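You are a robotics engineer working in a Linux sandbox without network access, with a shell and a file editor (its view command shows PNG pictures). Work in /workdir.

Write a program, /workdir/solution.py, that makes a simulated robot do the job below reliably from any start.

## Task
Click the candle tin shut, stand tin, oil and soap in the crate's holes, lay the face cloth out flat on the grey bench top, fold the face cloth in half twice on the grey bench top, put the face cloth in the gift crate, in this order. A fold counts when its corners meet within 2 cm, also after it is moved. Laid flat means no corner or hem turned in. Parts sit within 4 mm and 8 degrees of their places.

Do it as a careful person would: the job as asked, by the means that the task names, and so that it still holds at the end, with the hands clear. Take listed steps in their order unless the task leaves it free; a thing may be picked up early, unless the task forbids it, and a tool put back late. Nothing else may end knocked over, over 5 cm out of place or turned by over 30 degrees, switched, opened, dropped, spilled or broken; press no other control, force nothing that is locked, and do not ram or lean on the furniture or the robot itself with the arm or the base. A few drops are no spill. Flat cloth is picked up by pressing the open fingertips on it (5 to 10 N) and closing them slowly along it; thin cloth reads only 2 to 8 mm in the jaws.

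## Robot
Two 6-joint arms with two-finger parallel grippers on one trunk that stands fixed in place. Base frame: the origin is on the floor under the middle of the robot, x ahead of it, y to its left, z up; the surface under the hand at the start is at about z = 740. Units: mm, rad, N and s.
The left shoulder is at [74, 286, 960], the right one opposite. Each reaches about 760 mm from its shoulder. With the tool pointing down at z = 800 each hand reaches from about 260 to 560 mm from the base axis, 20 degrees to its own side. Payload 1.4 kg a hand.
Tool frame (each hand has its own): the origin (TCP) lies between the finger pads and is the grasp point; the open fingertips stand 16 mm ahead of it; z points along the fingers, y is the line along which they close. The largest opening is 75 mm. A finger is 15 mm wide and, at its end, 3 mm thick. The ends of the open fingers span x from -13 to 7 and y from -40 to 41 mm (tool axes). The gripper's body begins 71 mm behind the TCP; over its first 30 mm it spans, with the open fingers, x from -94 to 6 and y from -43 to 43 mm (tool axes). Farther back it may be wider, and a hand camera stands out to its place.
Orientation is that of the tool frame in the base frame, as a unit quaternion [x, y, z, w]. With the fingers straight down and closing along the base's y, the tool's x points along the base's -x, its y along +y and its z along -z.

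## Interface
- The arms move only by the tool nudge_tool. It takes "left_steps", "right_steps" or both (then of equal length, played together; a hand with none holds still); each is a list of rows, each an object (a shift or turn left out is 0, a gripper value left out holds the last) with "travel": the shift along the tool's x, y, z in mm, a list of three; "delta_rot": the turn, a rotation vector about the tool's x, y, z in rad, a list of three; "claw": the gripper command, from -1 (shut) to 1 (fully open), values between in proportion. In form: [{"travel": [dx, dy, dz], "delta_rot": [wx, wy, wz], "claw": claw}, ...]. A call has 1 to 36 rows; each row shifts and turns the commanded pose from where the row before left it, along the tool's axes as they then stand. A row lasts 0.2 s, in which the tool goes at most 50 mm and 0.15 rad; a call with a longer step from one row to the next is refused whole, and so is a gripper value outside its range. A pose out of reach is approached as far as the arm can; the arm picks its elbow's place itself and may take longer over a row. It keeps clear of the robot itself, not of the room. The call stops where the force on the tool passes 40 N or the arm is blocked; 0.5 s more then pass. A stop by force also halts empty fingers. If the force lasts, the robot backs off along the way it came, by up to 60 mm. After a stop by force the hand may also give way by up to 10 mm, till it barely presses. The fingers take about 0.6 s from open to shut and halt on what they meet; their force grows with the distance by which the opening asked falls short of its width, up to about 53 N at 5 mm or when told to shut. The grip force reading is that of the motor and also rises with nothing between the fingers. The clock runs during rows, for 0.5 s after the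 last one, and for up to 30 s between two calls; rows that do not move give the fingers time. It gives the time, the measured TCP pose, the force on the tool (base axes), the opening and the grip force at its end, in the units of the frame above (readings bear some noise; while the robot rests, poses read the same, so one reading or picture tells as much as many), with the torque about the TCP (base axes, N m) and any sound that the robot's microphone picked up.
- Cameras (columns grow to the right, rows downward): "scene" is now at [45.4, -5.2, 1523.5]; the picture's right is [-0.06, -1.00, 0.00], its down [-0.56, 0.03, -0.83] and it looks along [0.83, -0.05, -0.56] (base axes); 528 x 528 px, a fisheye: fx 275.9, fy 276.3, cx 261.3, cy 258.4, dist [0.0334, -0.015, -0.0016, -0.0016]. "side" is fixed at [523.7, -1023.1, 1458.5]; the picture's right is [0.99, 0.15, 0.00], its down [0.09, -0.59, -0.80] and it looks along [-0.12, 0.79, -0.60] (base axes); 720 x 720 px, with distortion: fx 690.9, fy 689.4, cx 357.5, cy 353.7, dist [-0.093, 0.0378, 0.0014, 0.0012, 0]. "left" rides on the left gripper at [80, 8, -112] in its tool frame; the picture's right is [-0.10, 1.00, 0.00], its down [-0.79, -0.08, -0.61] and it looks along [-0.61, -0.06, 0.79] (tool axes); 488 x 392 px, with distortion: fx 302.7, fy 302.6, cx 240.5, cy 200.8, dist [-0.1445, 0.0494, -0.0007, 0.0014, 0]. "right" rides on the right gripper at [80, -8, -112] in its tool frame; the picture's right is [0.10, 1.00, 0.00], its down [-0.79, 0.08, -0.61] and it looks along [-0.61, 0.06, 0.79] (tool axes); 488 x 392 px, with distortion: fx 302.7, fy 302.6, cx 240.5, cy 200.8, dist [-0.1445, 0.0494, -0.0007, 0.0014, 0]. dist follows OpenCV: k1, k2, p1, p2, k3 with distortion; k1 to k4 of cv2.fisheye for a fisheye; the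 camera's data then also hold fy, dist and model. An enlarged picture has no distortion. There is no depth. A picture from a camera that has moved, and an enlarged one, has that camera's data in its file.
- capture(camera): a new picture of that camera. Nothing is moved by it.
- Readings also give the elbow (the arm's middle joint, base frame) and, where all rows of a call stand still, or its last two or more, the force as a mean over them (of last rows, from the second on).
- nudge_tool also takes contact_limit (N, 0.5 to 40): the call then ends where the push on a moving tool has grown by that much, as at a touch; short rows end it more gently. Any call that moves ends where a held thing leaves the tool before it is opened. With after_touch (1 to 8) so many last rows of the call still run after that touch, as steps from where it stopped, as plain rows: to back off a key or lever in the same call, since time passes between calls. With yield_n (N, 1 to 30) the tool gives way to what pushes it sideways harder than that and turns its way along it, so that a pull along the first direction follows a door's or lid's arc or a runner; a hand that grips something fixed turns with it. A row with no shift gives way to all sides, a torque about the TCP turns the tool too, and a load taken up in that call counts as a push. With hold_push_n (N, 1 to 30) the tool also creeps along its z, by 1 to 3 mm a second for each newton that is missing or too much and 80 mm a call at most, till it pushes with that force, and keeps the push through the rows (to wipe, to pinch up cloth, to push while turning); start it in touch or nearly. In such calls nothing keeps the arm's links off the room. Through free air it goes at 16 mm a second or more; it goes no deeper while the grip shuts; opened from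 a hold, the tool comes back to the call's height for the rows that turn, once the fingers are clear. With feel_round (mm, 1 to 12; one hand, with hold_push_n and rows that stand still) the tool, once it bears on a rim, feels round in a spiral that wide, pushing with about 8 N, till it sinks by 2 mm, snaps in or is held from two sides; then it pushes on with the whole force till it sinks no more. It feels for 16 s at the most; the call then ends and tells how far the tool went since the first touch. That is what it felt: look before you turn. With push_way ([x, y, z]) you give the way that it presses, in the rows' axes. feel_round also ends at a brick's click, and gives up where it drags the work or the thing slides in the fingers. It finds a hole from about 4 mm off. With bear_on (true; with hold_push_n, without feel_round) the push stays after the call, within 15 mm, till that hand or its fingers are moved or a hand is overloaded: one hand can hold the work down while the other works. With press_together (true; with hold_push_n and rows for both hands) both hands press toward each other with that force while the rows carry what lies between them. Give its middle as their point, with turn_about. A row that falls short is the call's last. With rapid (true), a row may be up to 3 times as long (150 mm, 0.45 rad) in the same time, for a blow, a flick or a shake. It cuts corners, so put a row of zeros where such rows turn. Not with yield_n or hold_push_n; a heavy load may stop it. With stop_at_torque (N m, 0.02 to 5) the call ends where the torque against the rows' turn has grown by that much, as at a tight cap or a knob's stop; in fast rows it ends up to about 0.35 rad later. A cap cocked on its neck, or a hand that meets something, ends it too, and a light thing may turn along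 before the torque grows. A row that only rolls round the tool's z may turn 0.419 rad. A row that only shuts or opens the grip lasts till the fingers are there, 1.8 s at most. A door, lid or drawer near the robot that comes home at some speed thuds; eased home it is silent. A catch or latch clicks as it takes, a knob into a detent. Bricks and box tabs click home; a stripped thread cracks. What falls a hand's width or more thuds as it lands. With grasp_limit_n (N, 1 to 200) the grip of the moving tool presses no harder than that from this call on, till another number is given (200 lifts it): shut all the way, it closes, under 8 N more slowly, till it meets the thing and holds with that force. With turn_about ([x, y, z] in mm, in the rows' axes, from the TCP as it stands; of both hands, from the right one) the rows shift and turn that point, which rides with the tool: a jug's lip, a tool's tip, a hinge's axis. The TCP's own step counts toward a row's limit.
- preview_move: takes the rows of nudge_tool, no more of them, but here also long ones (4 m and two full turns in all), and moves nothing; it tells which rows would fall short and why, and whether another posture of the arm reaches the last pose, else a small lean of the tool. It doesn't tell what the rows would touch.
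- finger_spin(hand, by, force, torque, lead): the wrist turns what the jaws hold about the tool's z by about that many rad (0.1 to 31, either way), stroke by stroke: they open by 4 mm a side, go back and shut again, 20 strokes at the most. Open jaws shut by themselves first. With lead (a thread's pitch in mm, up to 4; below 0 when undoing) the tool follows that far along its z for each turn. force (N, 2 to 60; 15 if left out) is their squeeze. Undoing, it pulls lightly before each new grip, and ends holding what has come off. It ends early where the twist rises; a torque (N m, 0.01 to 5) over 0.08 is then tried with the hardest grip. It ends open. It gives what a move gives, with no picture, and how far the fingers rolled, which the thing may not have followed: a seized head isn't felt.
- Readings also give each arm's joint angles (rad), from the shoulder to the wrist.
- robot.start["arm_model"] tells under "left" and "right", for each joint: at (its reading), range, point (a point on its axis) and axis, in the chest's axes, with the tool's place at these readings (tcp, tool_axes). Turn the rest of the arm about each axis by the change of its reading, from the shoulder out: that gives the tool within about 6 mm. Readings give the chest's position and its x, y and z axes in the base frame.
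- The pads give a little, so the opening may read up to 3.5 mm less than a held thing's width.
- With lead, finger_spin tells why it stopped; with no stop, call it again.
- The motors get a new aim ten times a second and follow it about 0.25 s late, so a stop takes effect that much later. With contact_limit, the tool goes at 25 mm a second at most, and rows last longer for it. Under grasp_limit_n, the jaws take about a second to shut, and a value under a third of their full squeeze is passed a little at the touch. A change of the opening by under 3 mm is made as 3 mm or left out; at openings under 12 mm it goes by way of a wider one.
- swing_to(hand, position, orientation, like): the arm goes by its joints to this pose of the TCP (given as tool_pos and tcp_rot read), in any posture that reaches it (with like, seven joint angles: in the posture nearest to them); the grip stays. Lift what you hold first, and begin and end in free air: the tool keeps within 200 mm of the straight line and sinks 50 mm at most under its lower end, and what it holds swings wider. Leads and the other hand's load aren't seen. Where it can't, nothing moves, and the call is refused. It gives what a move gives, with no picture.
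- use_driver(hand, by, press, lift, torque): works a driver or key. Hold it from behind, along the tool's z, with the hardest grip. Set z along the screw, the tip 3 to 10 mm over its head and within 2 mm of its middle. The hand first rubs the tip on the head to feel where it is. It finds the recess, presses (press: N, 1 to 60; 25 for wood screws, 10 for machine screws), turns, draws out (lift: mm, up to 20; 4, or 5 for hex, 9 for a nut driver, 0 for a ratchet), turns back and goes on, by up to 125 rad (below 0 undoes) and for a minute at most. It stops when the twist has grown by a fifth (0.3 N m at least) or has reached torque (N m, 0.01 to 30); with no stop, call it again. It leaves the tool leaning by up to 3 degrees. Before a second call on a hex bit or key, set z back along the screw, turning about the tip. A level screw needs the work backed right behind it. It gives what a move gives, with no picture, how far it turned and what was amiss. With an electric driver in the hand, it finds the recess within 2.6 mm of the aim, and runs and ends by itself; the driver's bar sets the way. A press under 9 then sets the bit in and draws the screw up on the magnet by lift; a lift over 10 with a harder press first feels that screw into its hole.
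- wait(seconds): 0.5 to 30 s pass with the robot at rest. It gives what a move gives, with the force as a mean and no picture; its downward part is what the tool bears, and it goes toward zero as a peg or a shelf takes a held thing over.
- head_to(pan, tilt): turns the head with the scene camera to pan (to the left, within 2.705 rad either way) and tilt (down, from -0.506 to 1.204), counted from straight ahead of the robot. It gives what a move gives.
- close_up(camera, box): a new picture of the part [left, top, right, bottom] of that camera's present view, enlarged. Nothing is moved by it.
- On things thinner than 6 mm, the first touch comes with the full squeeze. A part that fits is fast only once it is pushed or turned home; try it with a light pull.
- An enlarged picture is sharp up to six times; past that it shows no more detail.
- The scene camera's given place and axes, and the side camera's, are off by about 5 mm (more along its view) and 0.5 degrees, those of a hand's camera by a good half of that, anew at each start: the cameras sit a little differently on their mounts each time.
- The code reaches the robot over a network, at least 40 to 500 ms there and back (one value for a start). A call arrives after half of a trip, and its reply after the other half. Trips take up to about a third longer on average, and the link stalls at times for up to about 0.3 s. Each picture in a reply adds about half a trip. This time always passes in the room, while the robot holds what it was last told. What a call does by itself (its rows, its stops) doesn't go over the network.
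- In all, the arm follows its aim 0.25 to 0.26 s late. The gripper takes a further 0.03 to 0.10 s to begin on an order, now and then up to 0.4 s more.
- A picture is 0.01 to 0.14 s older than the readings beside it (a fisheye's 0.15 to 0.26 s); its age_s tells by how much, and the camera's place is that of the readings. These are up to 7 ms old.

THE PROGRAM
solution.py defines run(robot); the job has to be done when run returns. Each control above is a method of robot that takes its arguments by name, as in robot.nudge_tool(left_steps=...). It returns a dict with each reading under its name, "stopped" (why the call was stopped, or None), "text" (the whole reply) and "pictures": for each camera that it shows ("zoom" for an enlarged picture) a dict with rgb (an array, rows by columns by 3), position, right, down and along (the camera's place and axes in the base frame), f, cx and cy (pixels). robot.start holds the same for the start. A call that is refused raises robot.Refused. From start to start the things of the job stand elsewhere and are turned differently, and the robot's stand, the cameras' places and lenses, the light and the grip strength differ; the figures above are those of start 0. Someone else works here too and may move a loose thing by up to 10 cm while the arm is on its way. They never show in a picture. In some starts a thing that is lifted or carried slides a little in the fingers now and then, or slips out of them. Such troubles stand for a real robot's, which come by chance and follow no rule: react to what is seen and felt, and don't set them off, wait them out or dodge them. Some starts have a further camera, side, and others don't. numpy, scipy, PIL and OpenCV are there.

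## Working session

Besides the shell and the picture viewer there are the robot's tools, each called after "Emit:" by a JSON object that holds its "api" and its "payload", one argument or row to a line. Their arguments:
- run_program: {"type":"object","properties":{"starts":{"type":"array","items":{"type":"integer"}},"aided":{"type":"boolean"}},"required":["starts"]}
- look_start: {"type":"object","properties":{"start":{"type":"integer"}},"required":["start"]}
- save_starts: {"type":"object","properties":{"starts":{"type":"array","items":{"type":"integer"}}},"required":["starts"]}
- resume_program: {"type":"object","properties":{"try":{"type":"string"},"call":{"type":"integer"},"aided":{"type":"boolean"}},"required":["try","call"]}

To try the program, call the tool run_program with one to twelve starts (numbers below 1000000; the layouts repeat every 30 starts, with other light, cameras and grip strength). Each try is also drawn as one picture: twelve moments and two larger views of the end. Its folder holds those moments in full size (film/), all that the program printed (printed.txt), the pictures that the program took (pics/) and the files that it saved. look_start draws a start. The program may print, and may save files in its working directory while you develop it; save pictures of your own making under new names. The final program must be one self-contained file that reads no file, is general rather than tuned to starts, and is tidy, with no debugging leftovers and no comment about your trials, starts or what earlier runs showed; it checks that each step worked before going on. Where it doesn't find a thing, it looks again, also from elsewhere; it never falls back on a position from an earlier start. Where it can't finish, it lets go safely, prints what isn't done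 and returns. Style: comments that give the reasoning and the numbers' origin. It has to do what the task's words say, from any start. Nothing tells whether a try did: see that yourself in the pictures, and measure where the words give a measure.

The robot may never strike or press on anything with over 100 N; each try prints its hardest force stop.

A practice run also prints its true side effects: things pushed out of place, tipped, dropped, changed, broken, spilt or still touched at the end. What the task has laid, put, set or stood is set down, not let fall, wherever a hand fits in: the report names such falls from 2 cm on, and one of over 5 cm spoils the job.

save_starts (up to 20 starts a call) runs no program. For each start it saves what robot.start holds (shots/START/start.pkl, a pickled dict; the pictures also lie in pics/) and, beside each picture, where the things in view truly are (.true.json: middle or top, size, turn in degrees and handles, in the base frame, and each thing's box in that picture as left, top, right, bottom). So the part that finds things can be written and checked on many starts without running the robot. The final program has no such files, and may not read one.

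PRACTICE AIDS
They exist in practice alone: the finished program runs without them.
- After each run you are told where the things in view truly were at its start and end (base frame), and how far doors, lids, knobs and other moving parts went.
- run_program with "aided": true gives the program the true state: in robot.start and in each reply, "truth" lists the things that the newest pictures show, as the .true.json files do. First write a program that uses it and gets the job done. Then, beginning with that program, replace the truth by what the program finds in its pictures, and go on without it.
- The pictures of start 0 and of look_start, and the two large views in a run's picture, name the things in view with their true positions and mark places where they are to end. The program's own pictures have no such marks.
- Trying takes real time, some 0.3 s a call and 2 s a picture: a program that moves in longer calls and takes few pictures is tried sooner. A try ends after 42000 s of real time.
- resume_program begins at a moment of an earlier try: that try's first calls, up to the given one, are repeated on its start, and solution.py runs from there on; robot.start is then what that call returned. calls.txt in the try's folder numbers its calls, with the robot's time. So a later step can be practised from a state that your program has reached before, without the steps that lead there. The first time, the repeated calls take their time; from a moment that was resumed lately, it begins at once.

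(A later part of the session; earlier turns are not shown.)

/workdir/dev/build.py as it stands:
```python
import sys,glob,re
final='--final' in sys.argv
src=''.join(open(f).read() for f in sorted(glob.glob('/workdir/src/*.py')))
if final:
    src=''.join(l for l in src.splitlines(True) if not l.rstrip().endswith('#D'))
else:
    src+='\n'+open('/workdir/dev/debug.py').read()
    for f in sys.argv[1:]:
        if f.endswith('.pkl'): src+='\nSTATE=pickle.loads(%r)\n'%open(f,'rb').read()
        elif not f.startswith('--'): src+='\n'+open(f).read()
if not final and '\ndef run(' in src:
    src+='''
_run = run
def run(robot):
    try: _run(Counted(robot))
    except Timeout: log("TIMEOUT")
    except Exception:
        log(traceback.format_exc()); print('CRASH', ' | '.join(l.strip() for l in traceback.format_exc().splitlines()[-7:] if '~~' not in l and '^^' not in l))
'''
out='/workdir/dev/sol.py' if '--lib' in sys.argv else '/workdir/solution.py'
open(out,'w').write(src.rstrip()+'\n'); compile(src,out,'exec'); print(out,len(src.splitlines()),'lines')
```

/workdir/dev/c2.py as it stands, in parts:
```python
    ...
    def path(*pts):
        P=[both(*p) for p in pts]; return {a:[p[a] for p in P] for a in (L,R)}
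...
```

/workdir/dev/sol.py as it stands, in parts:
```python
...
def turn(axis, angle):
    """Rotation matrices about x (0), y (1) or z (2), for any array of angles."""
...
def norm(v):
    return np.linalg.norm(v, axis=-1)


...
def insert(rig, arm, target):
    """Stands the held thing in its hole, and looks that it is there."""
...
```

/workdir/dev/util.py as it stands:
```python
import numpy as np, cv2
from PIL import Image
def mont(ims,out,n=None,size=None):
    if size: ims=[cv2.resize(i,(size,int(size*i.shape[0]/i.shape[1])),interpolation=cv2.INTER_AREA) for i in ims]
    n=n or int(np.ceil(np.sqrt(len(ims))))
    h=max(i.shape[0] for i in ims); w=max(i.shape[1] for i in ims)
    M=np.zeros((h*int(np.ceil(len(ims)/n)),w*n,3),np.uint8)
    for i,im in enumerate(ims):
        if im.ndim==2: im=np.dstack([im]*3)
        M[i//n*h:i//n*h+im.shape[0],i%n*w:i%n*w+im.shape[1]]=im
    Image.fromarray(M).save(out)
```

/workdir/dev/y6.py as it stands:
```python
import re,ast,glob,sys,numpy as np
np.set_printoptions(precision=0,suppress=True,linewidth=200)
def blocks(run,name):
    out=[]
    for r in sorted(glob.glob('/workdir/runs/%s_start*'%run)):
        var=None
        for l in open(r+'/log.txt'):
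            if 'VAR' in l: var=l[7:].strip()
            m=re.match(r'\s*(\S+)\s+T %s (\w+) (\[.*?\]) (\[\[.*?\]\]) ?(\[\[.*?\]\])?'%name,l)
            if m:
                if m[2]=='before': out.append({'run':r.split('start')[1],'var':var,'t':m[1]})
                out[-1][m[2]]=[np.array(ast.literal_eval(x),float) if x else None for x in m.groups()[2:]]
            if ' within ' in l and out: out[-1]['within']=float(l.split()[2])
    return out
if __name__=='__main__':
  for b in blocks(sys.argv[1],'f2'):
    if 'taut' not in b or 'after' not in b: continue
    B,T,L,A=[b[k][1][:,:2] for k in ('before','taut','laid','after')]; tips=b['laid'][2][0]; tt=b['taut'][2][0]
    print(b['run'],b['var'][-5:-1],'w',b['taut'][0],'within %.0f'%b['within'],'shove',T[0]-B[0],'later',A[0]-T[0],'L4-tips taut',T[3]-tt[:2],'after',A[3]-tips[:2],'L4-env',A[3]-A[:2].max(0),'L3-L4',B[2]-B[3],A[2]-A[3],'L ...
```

Emit:
{"api": "run_program", "payload": {
  "starts": [33,34,35,36,44,47,50,51,52,56,67,70],
  "aided": true
}}

```text
start 33: the program ran to its end; ended at 611 s after 211 calls; force stops 0; side effects: none; picture: runs/033_start33/film.png
truly, at the start (base frame, mm): gift crate middle [523.0, -332.0, 760.0], turned 133.0 degrees; copper candle tin middle [259.0, -358.0, 765.0], turned -14.0 degrees; bath oil bottle middle [231.0, -285.0, 778.0], turned 8.0 degrees; soap cube middle [276.0, -484.0, 757.0], turned -59.0 degrees; copper tin lid middle [298.0, -268.0, 746.0], turned -83.0 degrees; face cloth middle [462.0, 2.0, 765.0], its own corners [[470.0, 77.0, 743.0], [416.0, -7.0, 743.0], [492.0, -147.0, 743.0], [484.0, 78.0, 743.0]], 28% lying open; gift crate top [549.0, -360.0, 745.0], turned 133.0 degrees
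truly, at the end (base frame, mm): gift crate middle [523.0, -332.0, 760.0], turned 133.0 degrees; copper candle tin middle [259.0, -358.0, 765.0], turned -14.0 degrees; bath oil bottle middle [231.0, -285.0, 778.0], turned 8.0 degrees; soap cube middle [276.0, -484.0, 757.0], turned -59.0 degrees; copper tin lid middle [298.0, -268.0, 746.0], turned -83.0 degrees; face cloth middle [371.0, 171.0, 748.0], its own corners [[378.0, -33.0, 744.0], [520.0, 188.0, 748.0], [301.0, 376.0, 754.0], [458.0, 150.0, 743.0]], 58% lying open; grey bench top top [473.0, 0.0, 740.0], turned -90.0 degrees; gift crate top [549.0, -360.0, 745.0], turned 133.0 degrees

start 34: the program ran to its end; ended at 573 s after 205 calls; force stops 0; side effects: none; picture: runs/033_start34/film.png
truly, at the start (base frame, mm): gift crate middle [538.0, -335.0, 760.0], turned -97.0 degrees; copper candle tin middle [308.0, -586.0, 765.0], turned -40.0 degrees; bath oil bottle middle [424.0, -564.0, 778.0], turned -118.0 degrees; soap cube middle [344.0, -510.0, 757.0], turned -4.0 degrees; copper tin lid middle [323.0, -432.0, 746.0], turned -112.0 degrees; face cloth middle [376.0, -90.0, 765.0], its own corners [[400.0, -16.0, 743.0], [336.0, -95.0, 743.0], [390.0, -234.0, 743.0], [442.0, -8.0, 743.0]], 28% lying open; grey bench top top [523.0, -150.0, 740.0], turned -90.0 degrees; gift crate top [542.0, -298.0, 745.0], turned -97.0 degrees
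truly, at the end (base frame, mm): gift crate middle [538.0, -335.0, 760.0], turned -97.0 degrees; copper candle tin middle [308.0, -586.0, 765.0], turned -40.0 degrees; bath oil bottle middle [424.0, -564.0, 778.0], turned -118.0 degrees; soap cube middle [344.0, -510.0, 757.0], turned -4.0 degrees; copper tin lid middle [323.0, -432.0, 746.0], turned -112.0 degrees; face cloth middle [444.0, 168.0, 746.0], its own corners [[525.0, 313.0, 743.0], [517.0, 303.0, 758.0], [505.0, 21.0, 754.0], [506.0, 19.0, 743.0]], 52% lying open; grey bench top top [523.0, -150.0, 740.0], turned -90.0 degrees; gift crate top [542.0, -298.0, 745.0], turned -97.0 degrees

start 35: the program ran to its end; ended at 565 s after 201 calls; force stops 0; side effects: none; picture: runs/033_start35/film.png
truly, at the start (base frame, mm): gift crate middle [512.0, -390.0, 760.0], turned 166.0 degrees; copper candle tin middle [266.0, -237.0, 765.0], turned -133.0 degrees; bath oil bottle middle [288.0, -379.0, 778.0], turned 140.0 degrees; soap cube middle [295.0, -464.0, 757.0], turned 15.0 degrees; copper tin lid middle [222.0, -452.0, 746.0], turned 88.0 degrees; face cloth middle [299.0, -28.0, 764.0], its own corners [[359.0, 14.0, 743.0], [258.0, 0.0, 743.0], [212.0, -147.0, 743.0], [393.0, 6.0, 743.0]], 29% lying open; grey bench top top [423.0, -100.0, 740.0], turned -90.0 degrees; gift crate top [549.0, -398.0, 745.0], turned 166.0 degrees
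truly, at the end (base frame, mm): gift crate middle [512.0, -390.0, 760.0], turned 166.0 degrees; copper candle tin middle [266.0, -237.0, 765.0], turned -133.0 degrees; bath oil bottle middle [288.0, -379.0, 778.0], turned 140.0 degrees; soap cube middle [295.0, -464.0, 757.0], turned 15.0 degrees; copper tin lid middle [222.0, -452.0, 746.0], turned 88.0 degrees; face cloth middle [350.0, 165.0, 747.0], its own corners [[410.0, -21.0, 743.0], [521.0, 253.0, 749.0], [331.0, 319.0, 749.0], [209.0, 75.0, 749.0]], 79% lying open; grey bench top top [423.0, -100.0, 740.0], turned -90.0 degrees; gift crate top [549.0, -398.0, 745.0], turned 166.0 degrees

start 36: the program ran to its end; ended at 610 s after 238 calls; force stops 0; side effects: none; picture: runs/033_start36/film.png
truly, at the start (base frame, mm): gift crate middle [502.0, -373.0, 760.0], turned -63.0 degrees; copper candle tin middle [253.0, -474.0, 765.0], turned 63.0 degrees; bath oil bottle middle [209.0, -224.0, 778.0], turned 25.0 degrees; soap cube middle [309.0, -264.0, 757.0], turned -178.0 degrees; copper tin lid middle [225.0, -573.0, 746.0], turned 57.0 degrees; face cloth middle [411.0, -59.0, 763.0], its own corners [[415.0, 13.0, 744.0], [354.0, -78.0, 743.0], [445.0, -213.0, 743.0], [439.0, 26.0, 743.0]], 31% lying open; grey bench top top [423.0, -100.0, 740.0], turned -90.0 degrees; gift crate top [484.0, -339.0, 745.0], turned -63.0 degrees
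truly, at the end (base frame, mm): gift crate middle [502.0, -373.0, 760.0], turned -63.0 degrees; copper candle tin middle [253.0, -474.0, 765.0], turned 63.0 degrees; bath oil bottle middle [209.0, -224.0, 778.0], turned 25.0 degrees; soap cube middle [309.0, -264.0, 757.0], turned -178.0 degrees; copper tin lid middle [225.0, -573.0, 746.0], turned 57.0 degrees; face cloth middle [404.0, 203.0, 743.0], its own corners [[569.0, 331.0, 745.0], [522.0, 38.0, 748.0], [237.0, 74.0, 745.0], [281.0, 365.0, 743.0]], 99% lying open; grey bench top top [423.0, -100.0, 740.0], turned -90.0 degrees; gift crate top [484.0, -339.0, 745.0], turned -63.0 degrees

start 44: the program ran to its end; ended at 586 s after 230 calls; force stops 0; side effects: none; picture: runs/033_start44/film.png
truly, at the start (base frame, mm): gift crate middle [546.0, -365.0, 760.0], turned 52.0 degrees; copper candle tin middle [310.0, -464.0, 765.0], turned 99.0 degrees; bath oil bottle middle [235.0, -594.0, 778.0], turned 110.0 degrees; soap cube middle [306.0, -574.0, 757.0], turned -134.0 degrees; copper tin lid middle [318.0, -333.0, 746.0], turned -77.0 degrees; face cloth middle [452.0, -7.0, 765.0], its own corners [[478.0, 68.0, 743.0], [410.0, -12.0, 743.0], [465.0, -144.0, 743.0], [528.0, 73.0, 744.0]], 28% lying open; grey bench top top [473.0, -100.0, 740.0], turned -90.0 degrees; gift crate top [523.0, -395.0, 745.0], turned 52.0 degrees
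truly, at the end (base frame, mm): gift crate middle [546.0, -365.0, 760.0], turned 52.0 degrees; copper candle tin middle [310.0, -464.0, 765.0], turned 99.0 degrees; bath oil bottle middle [235.0, -594.0, 778.0], turned 110.0 degrees; soap cube middle [306.0, -574.0, 757.0], turned -134.0 degrees; copper tin lid middle [318.0, -333.0, 746.0], turned -77.0 degrees; face cloth middle [524.0, -393.0, 766.0], its own corners [[523.0, -476.0, 748.0], [530.0, -481.0, 765.0], [538.0, -475.0, 773.0], [507.0, -459.0, 748.0]], 21% lying open; grey bench top top [473.0, -100.0, 740.0], turned -90.0 degrees; gift crate top [523.0, -395.0, 745.0], turned 52.0 degrees

start 47: the program ran to its end; ended at 572 s after 225 calls; force stops 0; side effects: none; picture: runs/033_start47/film.png
truly, at the start (base frame, mm): gift crate middle [605.0, -410.0, 760.0], turned 138.0 degrees; copper candle tin middle [352.0, -255.0, 765.0], turned -81.0 degrees; bath oil bottle middle [379.0, -411.0, 778.0], turned 160.0 degrees; soap cube middle [386.0, -539.0, 757.0], turned 121.0 degrees; copper tin lid middle [304.0, -355.0, 746.0], turned -66.0 degrees; face cloth middle [478.0, -40.0, 764.0], its own corners [[515.0, 13.0, 745.0], [422.0, -25.0, 743.0], [427.0, -191.0, 743.0], [546.0, 17.0, 743.0]], 31% lying open; grey bench top top [523.0, -50.0, 740.0], turned -90.0 degrees; gift crate top [633.0, -436.0, 745.0], turned 138.0 degrees
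truly, at the end (base frame, mm): gift crate middle [605.0, -410.0, 760.0], turned 138.0 degrees; copper candle tin middle [352.0, -255.0, 765.0], turned -81.0 degrees; bath oil bottle middle [379.0, -411.0, 778.0], turned 160.0 degrees; soap cube middle [386.0, -539.0, 757.0], turned 121.0 degrees; copper tin lid middle [304.0, -355.0, 746.0], turned -66.0 degrees; face cloth middle [412.0, 131.0, 749.0], its own corners [[282.0, 289.0, 753.0], [536.0, 150.0, 746.0], [480.0, -18.0, 746.0], [510.0, 212.0, 743.0]], 50% lying open; grey bench top top [523.0, -50.0, 740.0], turned -90.0 degrees; gift crate top [633.0, -436.0, 745.0], turned 138.0 degrees

start 50: the program ran to its end; ended at 646 s after 237 calls; force stops 0; side effects: none; picture: runs/033_start50/film.png
truly, at the start (base frame, mm): gift crate middle [568.0, -362.0, 760.0], turned 131.0 degrees; copper candle tin middle [314.0, -232.0, 765.0], turned 158.0 degrees; bath oil bottle middle [325.0, -374.0, 778.0], turned -140.0 degrees; soap cube middle [297.0, -540.0, 757.0], turned -130.0 degrees; copper tin lid middle [323.0, -452.0, 746.0], turned 64.0 degrees; face cloth middle [496.0, 10.0, 766.0], its own corners [[549.0, 57.0, 743.0], [449.0, 21.0, 743.0], [423.0, -127.0, 743.0], [559.0, 56.0, 743.0]], 27% lying open; grey bench top top [523.0, -100.0, 740.0], turned -90.0 degrees; gift crate top [593.0, -390.0, 745.0], turned 131.0 degrees
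truly, at the end (base frame, mm): gift crate middle [568.0, -362.0, 760.0], turned 131.0 degrees; copper candle tin middle [314.0, -232.0, 765.0], turned 158.0 degrees; bath oil bottle middle [325.0, -374.0, 778.0], turned -140.0 degrees; soap cube middle [297.0, -540.0, 757.0], turned -130.0 degrees; copper tin lid middle [323.0, -452.0, 746.0], turned 64.0 degrees; face cloth middle [433.0, 72.0, 754.0], its own corners [[455.0, -33.0, 743.0], [359.0, 209.0, 743.0], [477.0, 232.0, 750.0], [442.0, 6.0, 743.0]], 40% lying open; grey bench top top [523.0, -100.0, 740.0], turned -90.0 degrees; gift crate top [593.0, -390.0, 745.0], turned 131.0 degrees

start 51: the program ran to its end; ended at 578 s after 201 calls; force stops 2, the hardest at 40 N; side effects: none; picture: runs/033_start51/film.png
truly, at the start (base frame, mm): gift crate middle [603.0, -408.0, 760.0], turned 171.0 degrees; copper candle tin middle [376.0, -200.0, 765.0], turned -94.0 degrees; bath oil bottle middle [371.0, -401.0, 778.0], turned -58.0 degrees; soap cube middle [348.0, -471.0, 757.0], turned 63.0 degrees; copper tin lid middle [379.0, -551.0, 746.0], turned 34.0 degrees; face cloth middle [527.0, 16.0, 765.0], its own corners [[554.0, 78.0, 743.0], [475.0, 19.0, 743.0], [495.0, -139.0, 743.0], [571.0, 83.0, 743.0]], 29% lying open; grey bench top top [573.0, -50.0, 740.0], turned -90.0 degrees; gift crate top [640.0, -414.0, 745.0], turned 171.0 degrees
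truly, at the end (base frame, mm): gift crate middle [603.0, -408.0, 760.0], turned 171.0 degrees; copper candle tin middle [376.0, -200.0, 765.0], turned -94.0 degrees; bath oil bottle middle [371.0, -401.0, 778.0], turned -58.0 degrees; soap cube middle [348.0, -471.0, 757.0], turned 63.0 degrees; copper tin lid middle [379.0, -551.0, 746.0], turned 34.0 degrees; face cloth middle [483.0, 221.0, 754.0], its own corners [[599.0, 64.0, 762.0], [501.0, 142.0, 743.0], [497.0, 292.0, 768.0], [424.0, 222.0, 746.0]], 33% lying open; grey bench top top [573.0, -50.0, 740.0], turned -90.0 degrees; gift crate top [640.0, -414.0, 745.0], turned 171.0 degrees

start 52: the program ran to its end; ended at 568 s after 207 calls; force stops 0; side effects: none; picture: runs/033_start52/film.png
truly, at the start (base frame, mm): gift crate middle [535.0, -506.0, 760.0], turned 41.0 degrees; copper candle tin middle [344.0, -227.0, 765.0], turned -67.0 degrees; bath oil bottle middle [313.0, -456.0, 778.0], turned -168.0 degrees; soap cube middle [234.0, -373.0, 757.0], turned -172.0 degrees; copper tin lid middle [301.0, -605.0, 746.0], turned -107.0 degrees; face cloth middle [394.0, -50.0, 764.0], its own corners [[415.0, 24.0, 743.0], [341.0, -47.0, 743.0], [379.0, -200.0, 743.0], [463.0, 28.0, 744.0]], 30% lying open; grey bench top top [473.0, -150.0, 740.0], turned -90.0 degrees; gift crate top [506.0, -531.0, 745.0], turned 41.0 degrees
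truly, at the end (base frame, mm): gift crate middle [535.0, -506.0, 760.0], turned 41.0 degrees; copper candle tin middle [344.0, -227.0, 765.0], turned -67.0 degrees; bath oil bottle middle [313.0, -456.0, 778.0], turned -168.0 degrees; soap cube middle [234.0, -373.0, 757.0], turned -172.0 degrees; copper tin lid middle [301.0, -605.0, 746.0], turned -107.0 degrees; face cloth middle [458.0, 217.0, 746.0], its own corners [[514.0, 373.0, 744.0], [539.0, 79.0, 744.0], [539.0, 75.0, 753.0], [514.0, 366.0, 754.0]], 51% lying open; grey bench top top [473.0, -150.0, 740.0], turned -90.0 degrees; gift crate top [506.0, -531.0, 745.0], turned 41.0 degrees

start 56: the program ran to its end; ended at 624 s after 204 calls; force stops 0; side effects: none; picture: runs/033_start56/film.png
truly, at the start (base frame, mm): gift crate middle [654.0, -382.0, 760.0], turned 142.0 degrees; copper candle tin middle [362.0, -231.0, 765.0], turned -80.0 degrees; bath oil bottle middle [347.0, -389.0, 778.0], turned -41.0 degrees; soap cube middle [433.0, -541.0, 757.0], turned 32.0 degrees; copper tin lid middle [393.0, -317.0, 746.0], turned -112.0 degrees; face cloth middle [537.0, 37.0, 765.0], its own corners [[573.0, 93.0, 743.0], [487.0, 39.0, 743.0], [497.0, -115.0, 743.0], [585.0, 98.0, 743.0]], 29% lying open; grey bench top top [573.0, -50.0, 740.0], turned -90.0 degrees; gift crate top [685.0, -405.0, 745.0], turned 142.0 degrees
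truly, at the end (base frame, mm): gift crate middle [654.0, -382.0, 760.0], turned 142.0 degrees; copper candle tin middle [362.0, -231.0, 765.0], turned -80.0 degrees; bath oil bottle middle [347.0, -389.0, 778.0], turned -41.0 degrees; soap cube middle [433.0, -541.0, 757.0], turned 32.0 degrees; copper tin lid middle [393.0, -317.0, 746.0], turned -112.0 degrees; face cloth middle [432.0, 120.0, 751.0], its own corners [[417.0, -71.0, 748.0], [537.0, 139.0, 749.0], [405.0, 332.0, 751.0], [521.0, 135.0, 743.0]], 47% lying open; grey bench top top [573.0, -50.0, 740.0], turned -90.0 degrees; gift crate top [685.0, -405.0, 745.0], turned 142.0 degrees

start 67: the program ran to its end; ended at 551 s after 225 calls; force stops 0; side effects: none; picture: runs/033_start67/film.png
truly, at the start (base frame, mm): gift crate middle [533.0, -356.0, 760.0], turned 69.0 degrees; copper candle tin middle [323.0, -200.0, 765.0], turned 147.0 degrees; bath oil bottle middle [333.0, -486.0, 778.0], turned -28.0 degrees; soap cube middle [255.0, -48.0, 757.0], turned 169.0 degrees; copper tin lid middle [304.0, -363.0, 746.0], turned 137.0 degrees; face cloth middle [451.0, 33.0, 763.0], its own corners [[473.0, 97.0, 743.0], [397.0, 36.0, 743.0], [422.0, -125.0, 743.0], [535.0, 110.0, 743.0]], 31% lying open; grey bench top top [473.0, -50.0, 740.0], turned -90.0 degrees; gift crate top [520.0, -392.0, 745.0], turned 69.0 degrees
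truly, at the end (base frame, mm): gift crate middle [533.0, -356.0, 760.0], turned 69.0 degrees; copper candle tin middle [323.0, -200.0, 765.0], turned 147.0 degrees; bath oil bottle middle [333.0, -486.0, 778.0], turned -28.0 degrees; soap cube middle [255.0, -48.0, 757.0], turned 169.0 degrees; copper tin lid middle [304.0, -363.0, 746.0], turned 137.0 degrees; face cloth middle [464.0, 136.0, 747.0], its own corners [[511.0, -19.0, 746.0], [499.0, -26.0, 748.0], [552.0, 262.0, 758.0], [563.0, 272.0, 743.0]], 53% lying open; grey bench top top [473.0, -50.0, 740.0], turned -90.0 degrees; gift crate top [520.0, -392.0, 745.0], turned 69.0 degrees

start 70: the program ran to its end; ended at 537 s after 231 calls; force stops 0; side effects: none; picture: runs/033_start70/film.png
truly, at the start (base frame, mm): gift crate middle [518.0, -389.0, 760.0], turned 179.0 degrees; copper candle tin middle [330.0, -218.0, 765.0], turned -5.0 degrees; bath oil bottle middle [315.0, -565.0, 778.0], turned 113.0 degrees; soap cube middle [339.0, -643.0, 757.0], turned -14.0 degrees; copper tin lid middle [299.0, -423.0, 746.0], turned -106.0 degrees; face cloth middle [427.0, -59.0, 764.0], its own corners [[431.0, 8.0, 743.0], [377.0, -70.0, 744.0], [451.0, -212.0, 743.0], [446.0, 16.0, 743.0]], 30% lying open; grey bench top top [473.0, -150.0, 740.0], turned -90.0 degrees; gift crate top [556.0, -390.0, 745.0], turned 179.0 degrees
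truly, at the end (base frame, mm): gift crate middle [518.0, -389.0, 760.0], turned 179.0 degrees; copper candle tin middle [330.0, -218.0, 765.0], turned -5.0 degrees; bath oil bottle middle [315.0, -565.0, 778.0], turned 113.0 degrees; soap cube middle [339.0, -643.0, 757.0], turned -14.0 degrees; copper tin lid middle [299.0, -423.0, 746.0], turned -106.0 degrees; face cloth middle [457.0, 116.0, 751.0], its own corners [[575.0, 175.0, 743.0], [517.0, 20.0, 743.0], [513.0, 21.0, 756.0], [496.0, 22.0, 759.0]], 35% lying open; grey bench top top [473.0, -150.0, 740.0], turned -90.0 degrees; gift crate top [556.0, -390.0, 745.0], turned 179.0 degrees
```

```bash
cd /workdir; for r in runs/033_start*; do echo "== ${r##*start}: $(grep -E 'CHECKPOINT|trouble|Trouble|Error|USING' $r/log.txt | sed -E 's/ *([0-9]+)\.[0-9] CHECKPOINT ([a-z0-9]+).*/\2@\1/; s/^ *//' | cut -c1-60 | tr '\n' ' ')"; done; grep -H -E "T f1 after|SEEN1|aim" runs/033_start*/log.txt | sed -E 's#runs/033_start##; s#/log.txt##; s/T f1 after.*RES/RES/' | awk '{$2=""; printf "%s%s", $0, (/RES/?"\n":" ")}' | cut -c1-170
```

```text
== 33: cal@61 flat0@328 half0@369 quarter0@400 
== 34: cal@54 flat0@539 half0@573 
== 35: cal@63 flat0@189 half0@230 quarter0@264 516.7 trouble the cloth slipped out 
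== 36: cal@45 158.4 trouble the cloth slipped out flat0@203 half0@237 quarter0@278 flat1@405 half1@443 quarter1@476 flat2@610 
== 44: cal@50 flat0@275 half0@308 308.1 USING TRUTH quarter0@342 flat1@460 half1@493 493.4 USING TRUTH quarter1@527 
== 47: cal@60 flat0@152 half0@189 189.7 USING TRUTH quarter0@226 flat1@397 half1@437 437.6 USING TRUTH quarter1@474 
== 50: cal@61 flat0@143 half0@182 399.1 trouble the cloth slipped out flat1@446 half1@487 quarter1@532 
== 51: cal@60 flat0@180 half0@215 quarter0@253 384.8 trouble the cloth slipped out 528.6 trouble the cloth slipped out 
== 52: cal@56 flat0@143 half0@183 quarter0@223 flat1@520 half1@567 
== 56: cal@65 flat0@205 half0@247 quarter0@302 
== 67: cal@47 flat0@163 half0@195 195.9 USING TRUTH quarter0@229 flat1@515 half1@551 
== 70: cal@48 flat0@126 half0@165 165.1 USING TRUTH quarter0@199 flat1@471 half1@505 505.4 USING TRUTH quarter1@534 
33:  aim [ 9.5 4.9 21.1 4.9] 33:  SEEN1 [[-4, 7], [-7, 6], [-5, 3], [0, 1]] 33:  RES L [-9, -4, 14] R [-8, 0, 15]
34:  aim [3.2 5.3 8.5 5.3] 34:  SEEN1 [[0, 3], [-5, 3], [-3, 6], [3, 6]] 34:  RES L [-7, -11, 15] R [-1, 2, 11]
35:  aim [18.5 -3.7 10.5 -3.7] 35:  SEEN1 [[2, 1], [1, 4], [2, 3], [5, 4]] 35:  RES L [-13, -5, 12] R [-10, -6, 11]
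36:  aim [16.6 -3.6 21.1 -3.6] 36:  SEEN1 [[-1, 1], [-4, 2], [-3, 4], [0, 5]] 36:  RES L [-11, -6, 9] R [-14, -8, 16]
36:  aim [10.5 -4. 18.5 -4. ] 36:  SEEN1 [[0, 4], [-5, 0], [-3, 4], [2, 4]] 36:  RES L [-17, -10, 11] R [-10, 3, 12]
44:  aim [11. -4.3 18. -4.3] 44:  SEEN1 [[-8, -3], [-9, 2], [-11, 4], [-9, 4]] 44:  RES L [-3, -10, 8] R [-5, -1, 4]
44:  aim [15.5 1. 21.1 1. ] 44:  SEEN1 [[-7, 2], [-8, 5], [-14, 4], [-10, 5]] 44:  RES L [-5, -10, 8] R [0, -2, 6]
47:  aim [ 5.5 6.8 10.2 6.8] 47:  SEEN1 [[-13, 3], [-11, 2], [-16, 6], [-11, 4]] 47:  RES L [-1, -14, 8] R [-1, 2, 12]
47:  aim [ 6. 3.3 10.1 3.3] 47:  SEEN1 [[-7, 3], [-8, 3], [-16, 3], [-10, 4]] 47:  RES L [2, -6, 9] R [-3, -5, 11]
50:  aim [10.1 8.4 22.5 8.4] 50:  SEEN1 [[2, 0], [-3, 8], [-3, 4], [3, 3]] 50:  RES L [-3, -11, 13] R [-31, -4, 19]
50:  aim [ 3.3 9.6 19.1 9.6] 50:  SEEN1 [[0, 0], [-1, 3], [-2, 2], [4, 4]] 50:  RES L [-3, -7, 14] R [-11, -4, 17]
51:  aim [ 6. -5.7 2. -5.7] 51:  SEEN1 [[3, 5], [-2, 3], [-3, 4], [2, 5]] 51:  RES L [-4, -8, 4] R [0, -3, 7]
52:  aim [ 8.7 1.3 14.1 1.3] 52:  SEEN1 [[-5, 3], [-5, 2], [-8, 3], [-5, 3]] 52:  RES L [-6, -7, 6] R [-6, 3, 11]
52:  aim [ 3.5 -2.1 -13.5 -2.1] 52:  SEEN1 [[-4, 5], [-3, 3], [-11, 4], [-8, 6]] 52:  RES L [-1, -7, 10] R [-1, -4, 9]
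56:  aim [22.1 1.6 13. 1.6] 56:  SEEN1 [[-1, 3], [0, 2], [-4, 4], [-1, 4]] 56:  RES L [-13, -11, 14] R [-19, -4, 20]
67:  aim [ 5. -0.6 -0.7 -0.6] 67:  SEEN1 [[-5, 5], [-4, 7], [-10, 6], [-3, 6]] 67:  RES L [-1, -12, 7] R [-5, -6, 9]
67:  aim [19.3 -0.9 16.3 -0.9] 67:  SEEN1 [[-3, 5], [-5, 6], [-6, 6], [-2, 7]] 67:  RES L [-9, -12, 15] R [-11, -9, 2]
70:  aim [14.6 6.4 21.2 6.4] 70:  SEEN1 [[-13, 6], [-11, 4], [-7, 3], [-4, 6]] 70:  RES L [-7, -4, 12] R [7, 2, 11]
70:  aim [19.6 2.3 14. 2.3] 70:  SEEN1 [[-7, 5], [-8, 7], [-10, 6], [-5, 8]] 70:  RES L [-3, -5, 10] R [-6, -2, 15]
```

```bash
cd /workdir && cat > dev/y7.py <<'E'
from y6 import *
from sol import turn
def sp(P): return np.linalg.norm(P[:,None]-P,axis=-1).max()
print('FOLD2')
for b in blocks(sys.argv[1],'f2'):
    if 'taut' not in b or 'after' not in b: print(b['run'],list(b)); continue
    B,T,L,A=[b[k][1][:,:2] for k in ('before','taut','laid','after')]; tips=b['laid'][2][0]; tt=b['taut'][2][0]
    print(b['run'],'w',b['taut'][0],'within %.0f'%b['within'],'shove',T[0]-B[0],'later',A[0]-T[0],'L4-tips',A[3]-tips[:2],'mid',(A[2:]-A[:2]).mean(0),'L3-L4',B[2]-B[3],A[2]-A[3],'L2-L1',B[1]-B[0],A[1]-A[0],'S %.0f'%sp(A),b['after'][1][:,2])
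print('STOW')
for b in blocks(sys.argv[1],'st'):
    v=b['var']; al=np.radians(int(v.split()[-1])); R=turn(2,al)[:2,:2]*[1,-np.sign(al)]
    s=' '.join('%s %s'%(k,((b[k][1][1:,:2]-b[k][1][0,:2])@R).ravel()) for k in ('before','pinched','after') if k in b)
    print(b['run'],b['t'],re.sub(r"[{}':,]|\.0|xis|nset|ress|ffset",'',v)[:-9],'w',b.get('pinched',[0])[0],b.get('laid',[0])[0],s,'S %.0f'%sp(b['before'][1][:,:2]),'%.0f'%sp(b['after'][1][:,:2]) if 'after' in b else '')
E
python3 dev/build.py --lib >/dev/null; python3 dev/y7.py 033; grep -h EXPECTED2 runs/033_start*/log.txt | cut -c18-80 | paste - - 
```

```text
FOLD2
33 w [5.6] within 39 shove [-29.  -6.] later [1. 0.] L4-tips [34. 76.] mid [-14.   -6.5] L3-L4 [ 3. -9.] [17. -9.] L2-L1 [ 0. -8.] [-1. -6.] S 24 [ 3. 12. 16. 21.]
35 w [6.4] within 33 shove [-23.  -4.] later [0. 0.] L4-tips [21. 79.] mid [-18.   3.] L3-L4 [  5. -13.] [ 15. -13.] L2-L1 [ 7. -9.] [ 5. -9.] S 31 [ 5. 13. 16. 18.]
36 w [5.2] within 39 shove [-26.  -6.] later [1. 1.] L4-tips [35. 82.] mid [-7.  -3.5] L3-L4 [  6. -11.] [ 17. -22.] L2-L1 [  8. -14.] [  5. -11.] S 28 [ 4. 12. 17. 16.]
36 w [7.3] within 31 shove [-21.  -6.] later [3. 2.] L4-tips [-46. -14.] mid [-45.5 -51.5] L3-L4 [ 10. -17.] [87. 76.] L2-L1 [-4. -9.] [-4. -9.] S 131 [ 3. 11. 15. 31.]
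44 w [8.5] within 34 shove [-21.  -3.] later [0. 0.] L4-tips [-133.  124.] mid [-104.5    7.5] L3-L4 [10. -3.] [146. -86.] L2-L1 [ 1. -5.] [ 1. -7.] S 186 [ 9. 13. 18.  3.]
44 w [7.3] within 35 shove [-29.   4.] later [1. 0.] L4-tips [32. 65.] mid [-4.5 -9. ] L3-L4 [10. -5.] [ 9. -2.] L2-L1 [2. 0.] [0. 0.] S 12 [ 4. 11. 18. 22.]
47 w [7.9] within 36 shove [-28.   3.] later [0. 0.] L4-tips [34. 61.] mid [ -5.5 -12.5] L3-L4 [14. -1.] [ 2. -2.] L2-L1 [-2. -1.] [-3. -1.] S 15 [ 3. 14. 15. 23.]
47 w [7.9] within 38 shove [-28.   3.] later [0. 1.] L4-tips [32. 65.] mid [-8.  -7.5] L3-L4 [6. 3.] [10.  1.] L2-L1 [ 5. -3.] [ 4. -2.] S 17 [ 3. 14. 18. 23.]
50 w [6.8] within 44 shove [-32.  -5.] later [1. 1.] L4-tips [34. 69.] mid [-15.  -7.] L3-L4 [ 7. -3.] [15. -3.] L2-L1 [  4. -10.] [ 3. -7.] S 24 [ 3. 17. 19. 23.]
51 w [5.9] within 47 shove [-37.   1.] later [1. 0.] L4-tips [-174.   -9.] mid [-122.5  -42.5] L3-L4 [ 7. -4.] [219.  72.] L2-L1 [3. 0.] [ 2. -1.] S 246 [ 6. 12. 20.  5.]
52 w [5.8] within 38 shove [-30.   0.] later [0. 0.] L4-tips [30. 74.] mid [-11.5  -7.5] L3-L4 [ 7. -5.] [10. -6.] L2-L1 [-3. -6.] [-3. -5.] S 19 [ 3. 12. 16. 21.]
56 w [8.4] within 26 shove [-45.  -1.] later [2. 0.] L4-tips [46. 82.] mid [40.5  2. ] L3-L4 [ 12. -13.] [ 10. -15.] L2-L1 [  5. -18.] [  5. -13.] S 49 [3. 8. 3. 8.]
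67 w [5.1] within 33 shove [-23.   2.] later [0. 0.] L4-tips [28. 67.] mid [-3.5 -5. ] L3-L4 [13. -1.] [12.  0.] L2-L1 [ 6. -5.] [ 5. -4.] S 12 [ 3. 10. 15. 20.]
70 w [5.8] within 43 shove [-32.   0.] later [1. 0.] L4-tips [52. 71.] mid [ 2.  -6.5] L3-L4 [ 3. -7.] [  8. -11.] L2-L1 [-1.  7.] [-2.  8.] S 17 [ 3.  9. 14. 22.]
70 w [5.2] within 39 shove [-27.   4.] later [0. 0.] L4-tips [-111.  122.] mid [-79.5  15. ] L3-L4 [ 6. -2.] [158. -68.] L2-L1 [ 2. -6.] [-1. -4.] S 172 [ 3. 16. 19.  3.]
STOW
33 405.1 VAR3 a 0 i 72 p 3 o 56 bay 0  w [12.5] [12.2] before [-0.7  6.4  4.9 14.8 21.9  6.4] pinched [ 7.1  8.5 22.6 15.6 33.9  2.8] after [-66.5 -15.6 -58.7 -17.7 -43.8 -28.3] S 23 68
35 269.3 VAR3 a 0 i 35 p 0 o 56 bay 0  w [13.9] [12.9] before [-4.2  8.5  8.5  8.5 23.3 -4.9] pinched [-1.4  7.1  7.8  9.2 24.7 -4.9] after [-24.7 -20.5 -14.1 -18.4   2.1 -33.2] S 31 33
35 316.2 VAR3 a 0 i 35 p 3 o 68 bay 0  w [20.] [19.2] before [-29.7 -11.3 -20.5 -12.   -8.5 -31.1] pinched [-33.9 -12.7 -21.9 -13.4  -0.7 -33.2] after [-58.   18.4 -64.3  -4.9 -54.4 -23.3] S 32 65
36 282.5 VAR3 a 0 i 72 p 0 o 56 bay 0  w [15.1] [14.8] before [-5.7 11.3 -4.2 19.8 12.  -2.1] pinched [ 1.4 12.7  5.7 19.8  5.7 -5.7] after [ -1.4   0.    2.8  -0.   16.3 -31.8] S 27 36
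44 531.7 VAR3 a 1 i 35 p 0 o 56 bay 5 w [15.1] [14.5] before [ 0.   0.  10.6 -0.7  7.8  9.2] pinched [ 0.   0.   9.2  3.5  7.8 13.4] after [-22.6  -4.2 -31.8  -3.5 -33.9   5.7] S 12 34
47 230.5 VAR3 a 0 i 72 p 3 o 68 bay 0  w [16.2] [15.5] before [ 2.1  0.7  5.7 14.1  7.8 12. ] pinched [ 7.1  1.4 12.7 12.7 16.3 13.4] after [-45.3  -4.2 -94.8  -7.1 -89.1 -12.7] S 15 95
47 478.9 VAR3 a 1 i 72 p 3 o 68 bay 5 w [14.4] [13.7] before [ 1.4 -4.2  7.8  0.7  9.2 10.6] pinched [ 0.7 -3.5  4.9  2.1  0.  22.6] after [-19.1 -19.1 -33.9 -18.4 -35.4  -7.1] S 17 39
50 536.8 VAR3 a 0 i 35 p 0 o 56 bay 5  w [13.4] [12.4] before [-2.8  7.1  6.4 12.  21.9  9.2] pinched [ 0.   5.7  8.5 11.3 19.8  5.7] after [ -9.9  -2.8 -12.  -16.3  -0.7 -24.7] S 25 25
52 228.1 VAR3 a 1 i 35 p 3 o 56 bay 0 w [14.1] [13.8] before [ 5.7  2.8 13.4  7.8  7.1 18.4] pinched [ 9.9  2.8 19.8  8.5 17.  18.4] after [-62.9 -17.7 -54.4  -9.2 -62.2  -2.8] S 20 65
67 234.3 VAR3 a 1 i 72 p 3 o 56 bay 0 w [15.] [14.4] before [ 4.9 -4.9  7.8 -4.9  6.4  6.4] pinched [ 4.2 -1.4  7.1 -0.   9.2 17.7] after [ 7.8 -2.1  4.2 -7.1 -2.1  6.4] S 11 15
67 279.4 VAR3 a 1 i 72 p 0 o 56 bay 0 w [17.6] [16.6] before [ 7.8 -2.1  4.9 -7.8 -1.4  5.7] pinched [ 5.7 -4.2 -0.7 -6.4 -5.7 14.1] after [ -9.9   4.2 -20.5  -2.1 -21.2   7.1] S 15 22
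67 321.2 VAR3 a 1 i 35 p 3 o 56 bay 5 w [19.2] [18.9] before [ -9.2   4.9 -19.8   0.  -20.5   9.2] pinched [ -4.9   0.7 -22.6  24.  -31.8  20.5] after [ -8.5   2.8 -38.2  14.1 -50.2  17.7] S 22 53
70 203.6 VAR3 a 0 i 35 p 3 o 56 bay 0  w [16.1] [15.6] before [ 1.4 -7.1 -6.4  7.8  2.8 -2.8] pinched [ 2.1 -7.8 -2.1  6.4  4.9  0.7] after [-2.1 -7.8 -3.5  4.9  2.8 -5.7] S 17 13
70 246.8 VAR3 a 1 i 35 p 0 o 68 bay 0 w [13.6] [13.3] before [-7.8 -2.1  4.9 -4.9 -5.7  2.8] pinched [-4.9 -0.7  9.2 -2.1  7.8  6.4] after [ -4.9 -16.3 -73.5 -22.6 -82.  -15.6] S 13 83
[[-8, -4], [-7, -10], [6, -4], [7, 2]]	[[-3, 2], [-4, 0], [13, -5], [16, 0]]
[[-6, -2], [-5, -8], [-2, 2], [5, -5]]	[[-8, -1], [-3, -7], [1, -2], [80, 98]]
[[-4, 0], [-4, 2], [31, 34], [170, -47]]	[[-1, -2], [1, -2], [4, 5], [5, 10]]
[[0, -1], [1, -1], [7, 11], [5, 12]]	[[-1, -2], [0, -3], [8, 5], [6, 6]]
[[-5, 0], [-7, -4], [6, 1], [13, 9]]	[[-6, 2], [-3, -3], [13, 1], [223, 84]]
[[-2, -7], [-1, -8], [9, -2], [9, 2]]	[[22, 1], [23, -4], [-20, -5], [-17, -1]]
[[-2, -1], [-1, -2], [-1, 3], [5, 4]]	[[-2, -1], [-2, -2], [-1, 6], [-7, 4]]
[[-3, 0], [0, -2], [5, 15], [151, -48]]	
```

```bash
cd /workdir && cat dev/dm.py | head -12; ls runs/033_start*/dbg/*s_side* | wc -l; python3 - <<'E'
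import sys,glob,cv2,numpy as np; sys.path.insert(0,'dev')
from util import mont
ims=[]
for r in sorted(glob.glob('runs/033_start*')):
    F=sorted(glob.glob(r+'/dbg/*.jpg'))
    for i,f in enumerate(F):
        if 's_side' in f:
            for g in (F[i-1],f,F[i+1],F[i+2]):
                im=cv2.imread(g)[...,::-1].copy(); cv2.putText(im,r[-2:],(10,80),0,2,(255,255,0),3); ims.append(im)
print(len(ims)); mont(ims[:32],'dev/m1.png',8,230)
E
```

```text
# montage of debug pictures: dm.py run_dir [pattern] [first:last] [cols] [size]
import sys,glob; sys.path.insert(0,'/workdir/dev')
from util import *
a=sys.argv[1:]; pat=a[1] if len(a)>1 else ''
F=[f for d in a[0].split(',') for f in sorted(glob.glob(f'/workdir/runs/{d}/dbg/*.jpg')) if any(p in f.split('/')[-1] for p in pat.split(','))]
if len(a)>2: F=eval('F[%s]'%a[2]) if ':' in a[2] else [F[int(i)] for i in a[2].split(',')]
n=int(a[3]) if len(a)>3 else 4; size=int(a[4]) if len(a)>4 else 1560//n
print([f.split('/')[-1][:-4] for f in F])
mont([cv2.imread(f)[...,::-1] for f in F],'/workdir/dev/m1.png',n,size)
14
56
```

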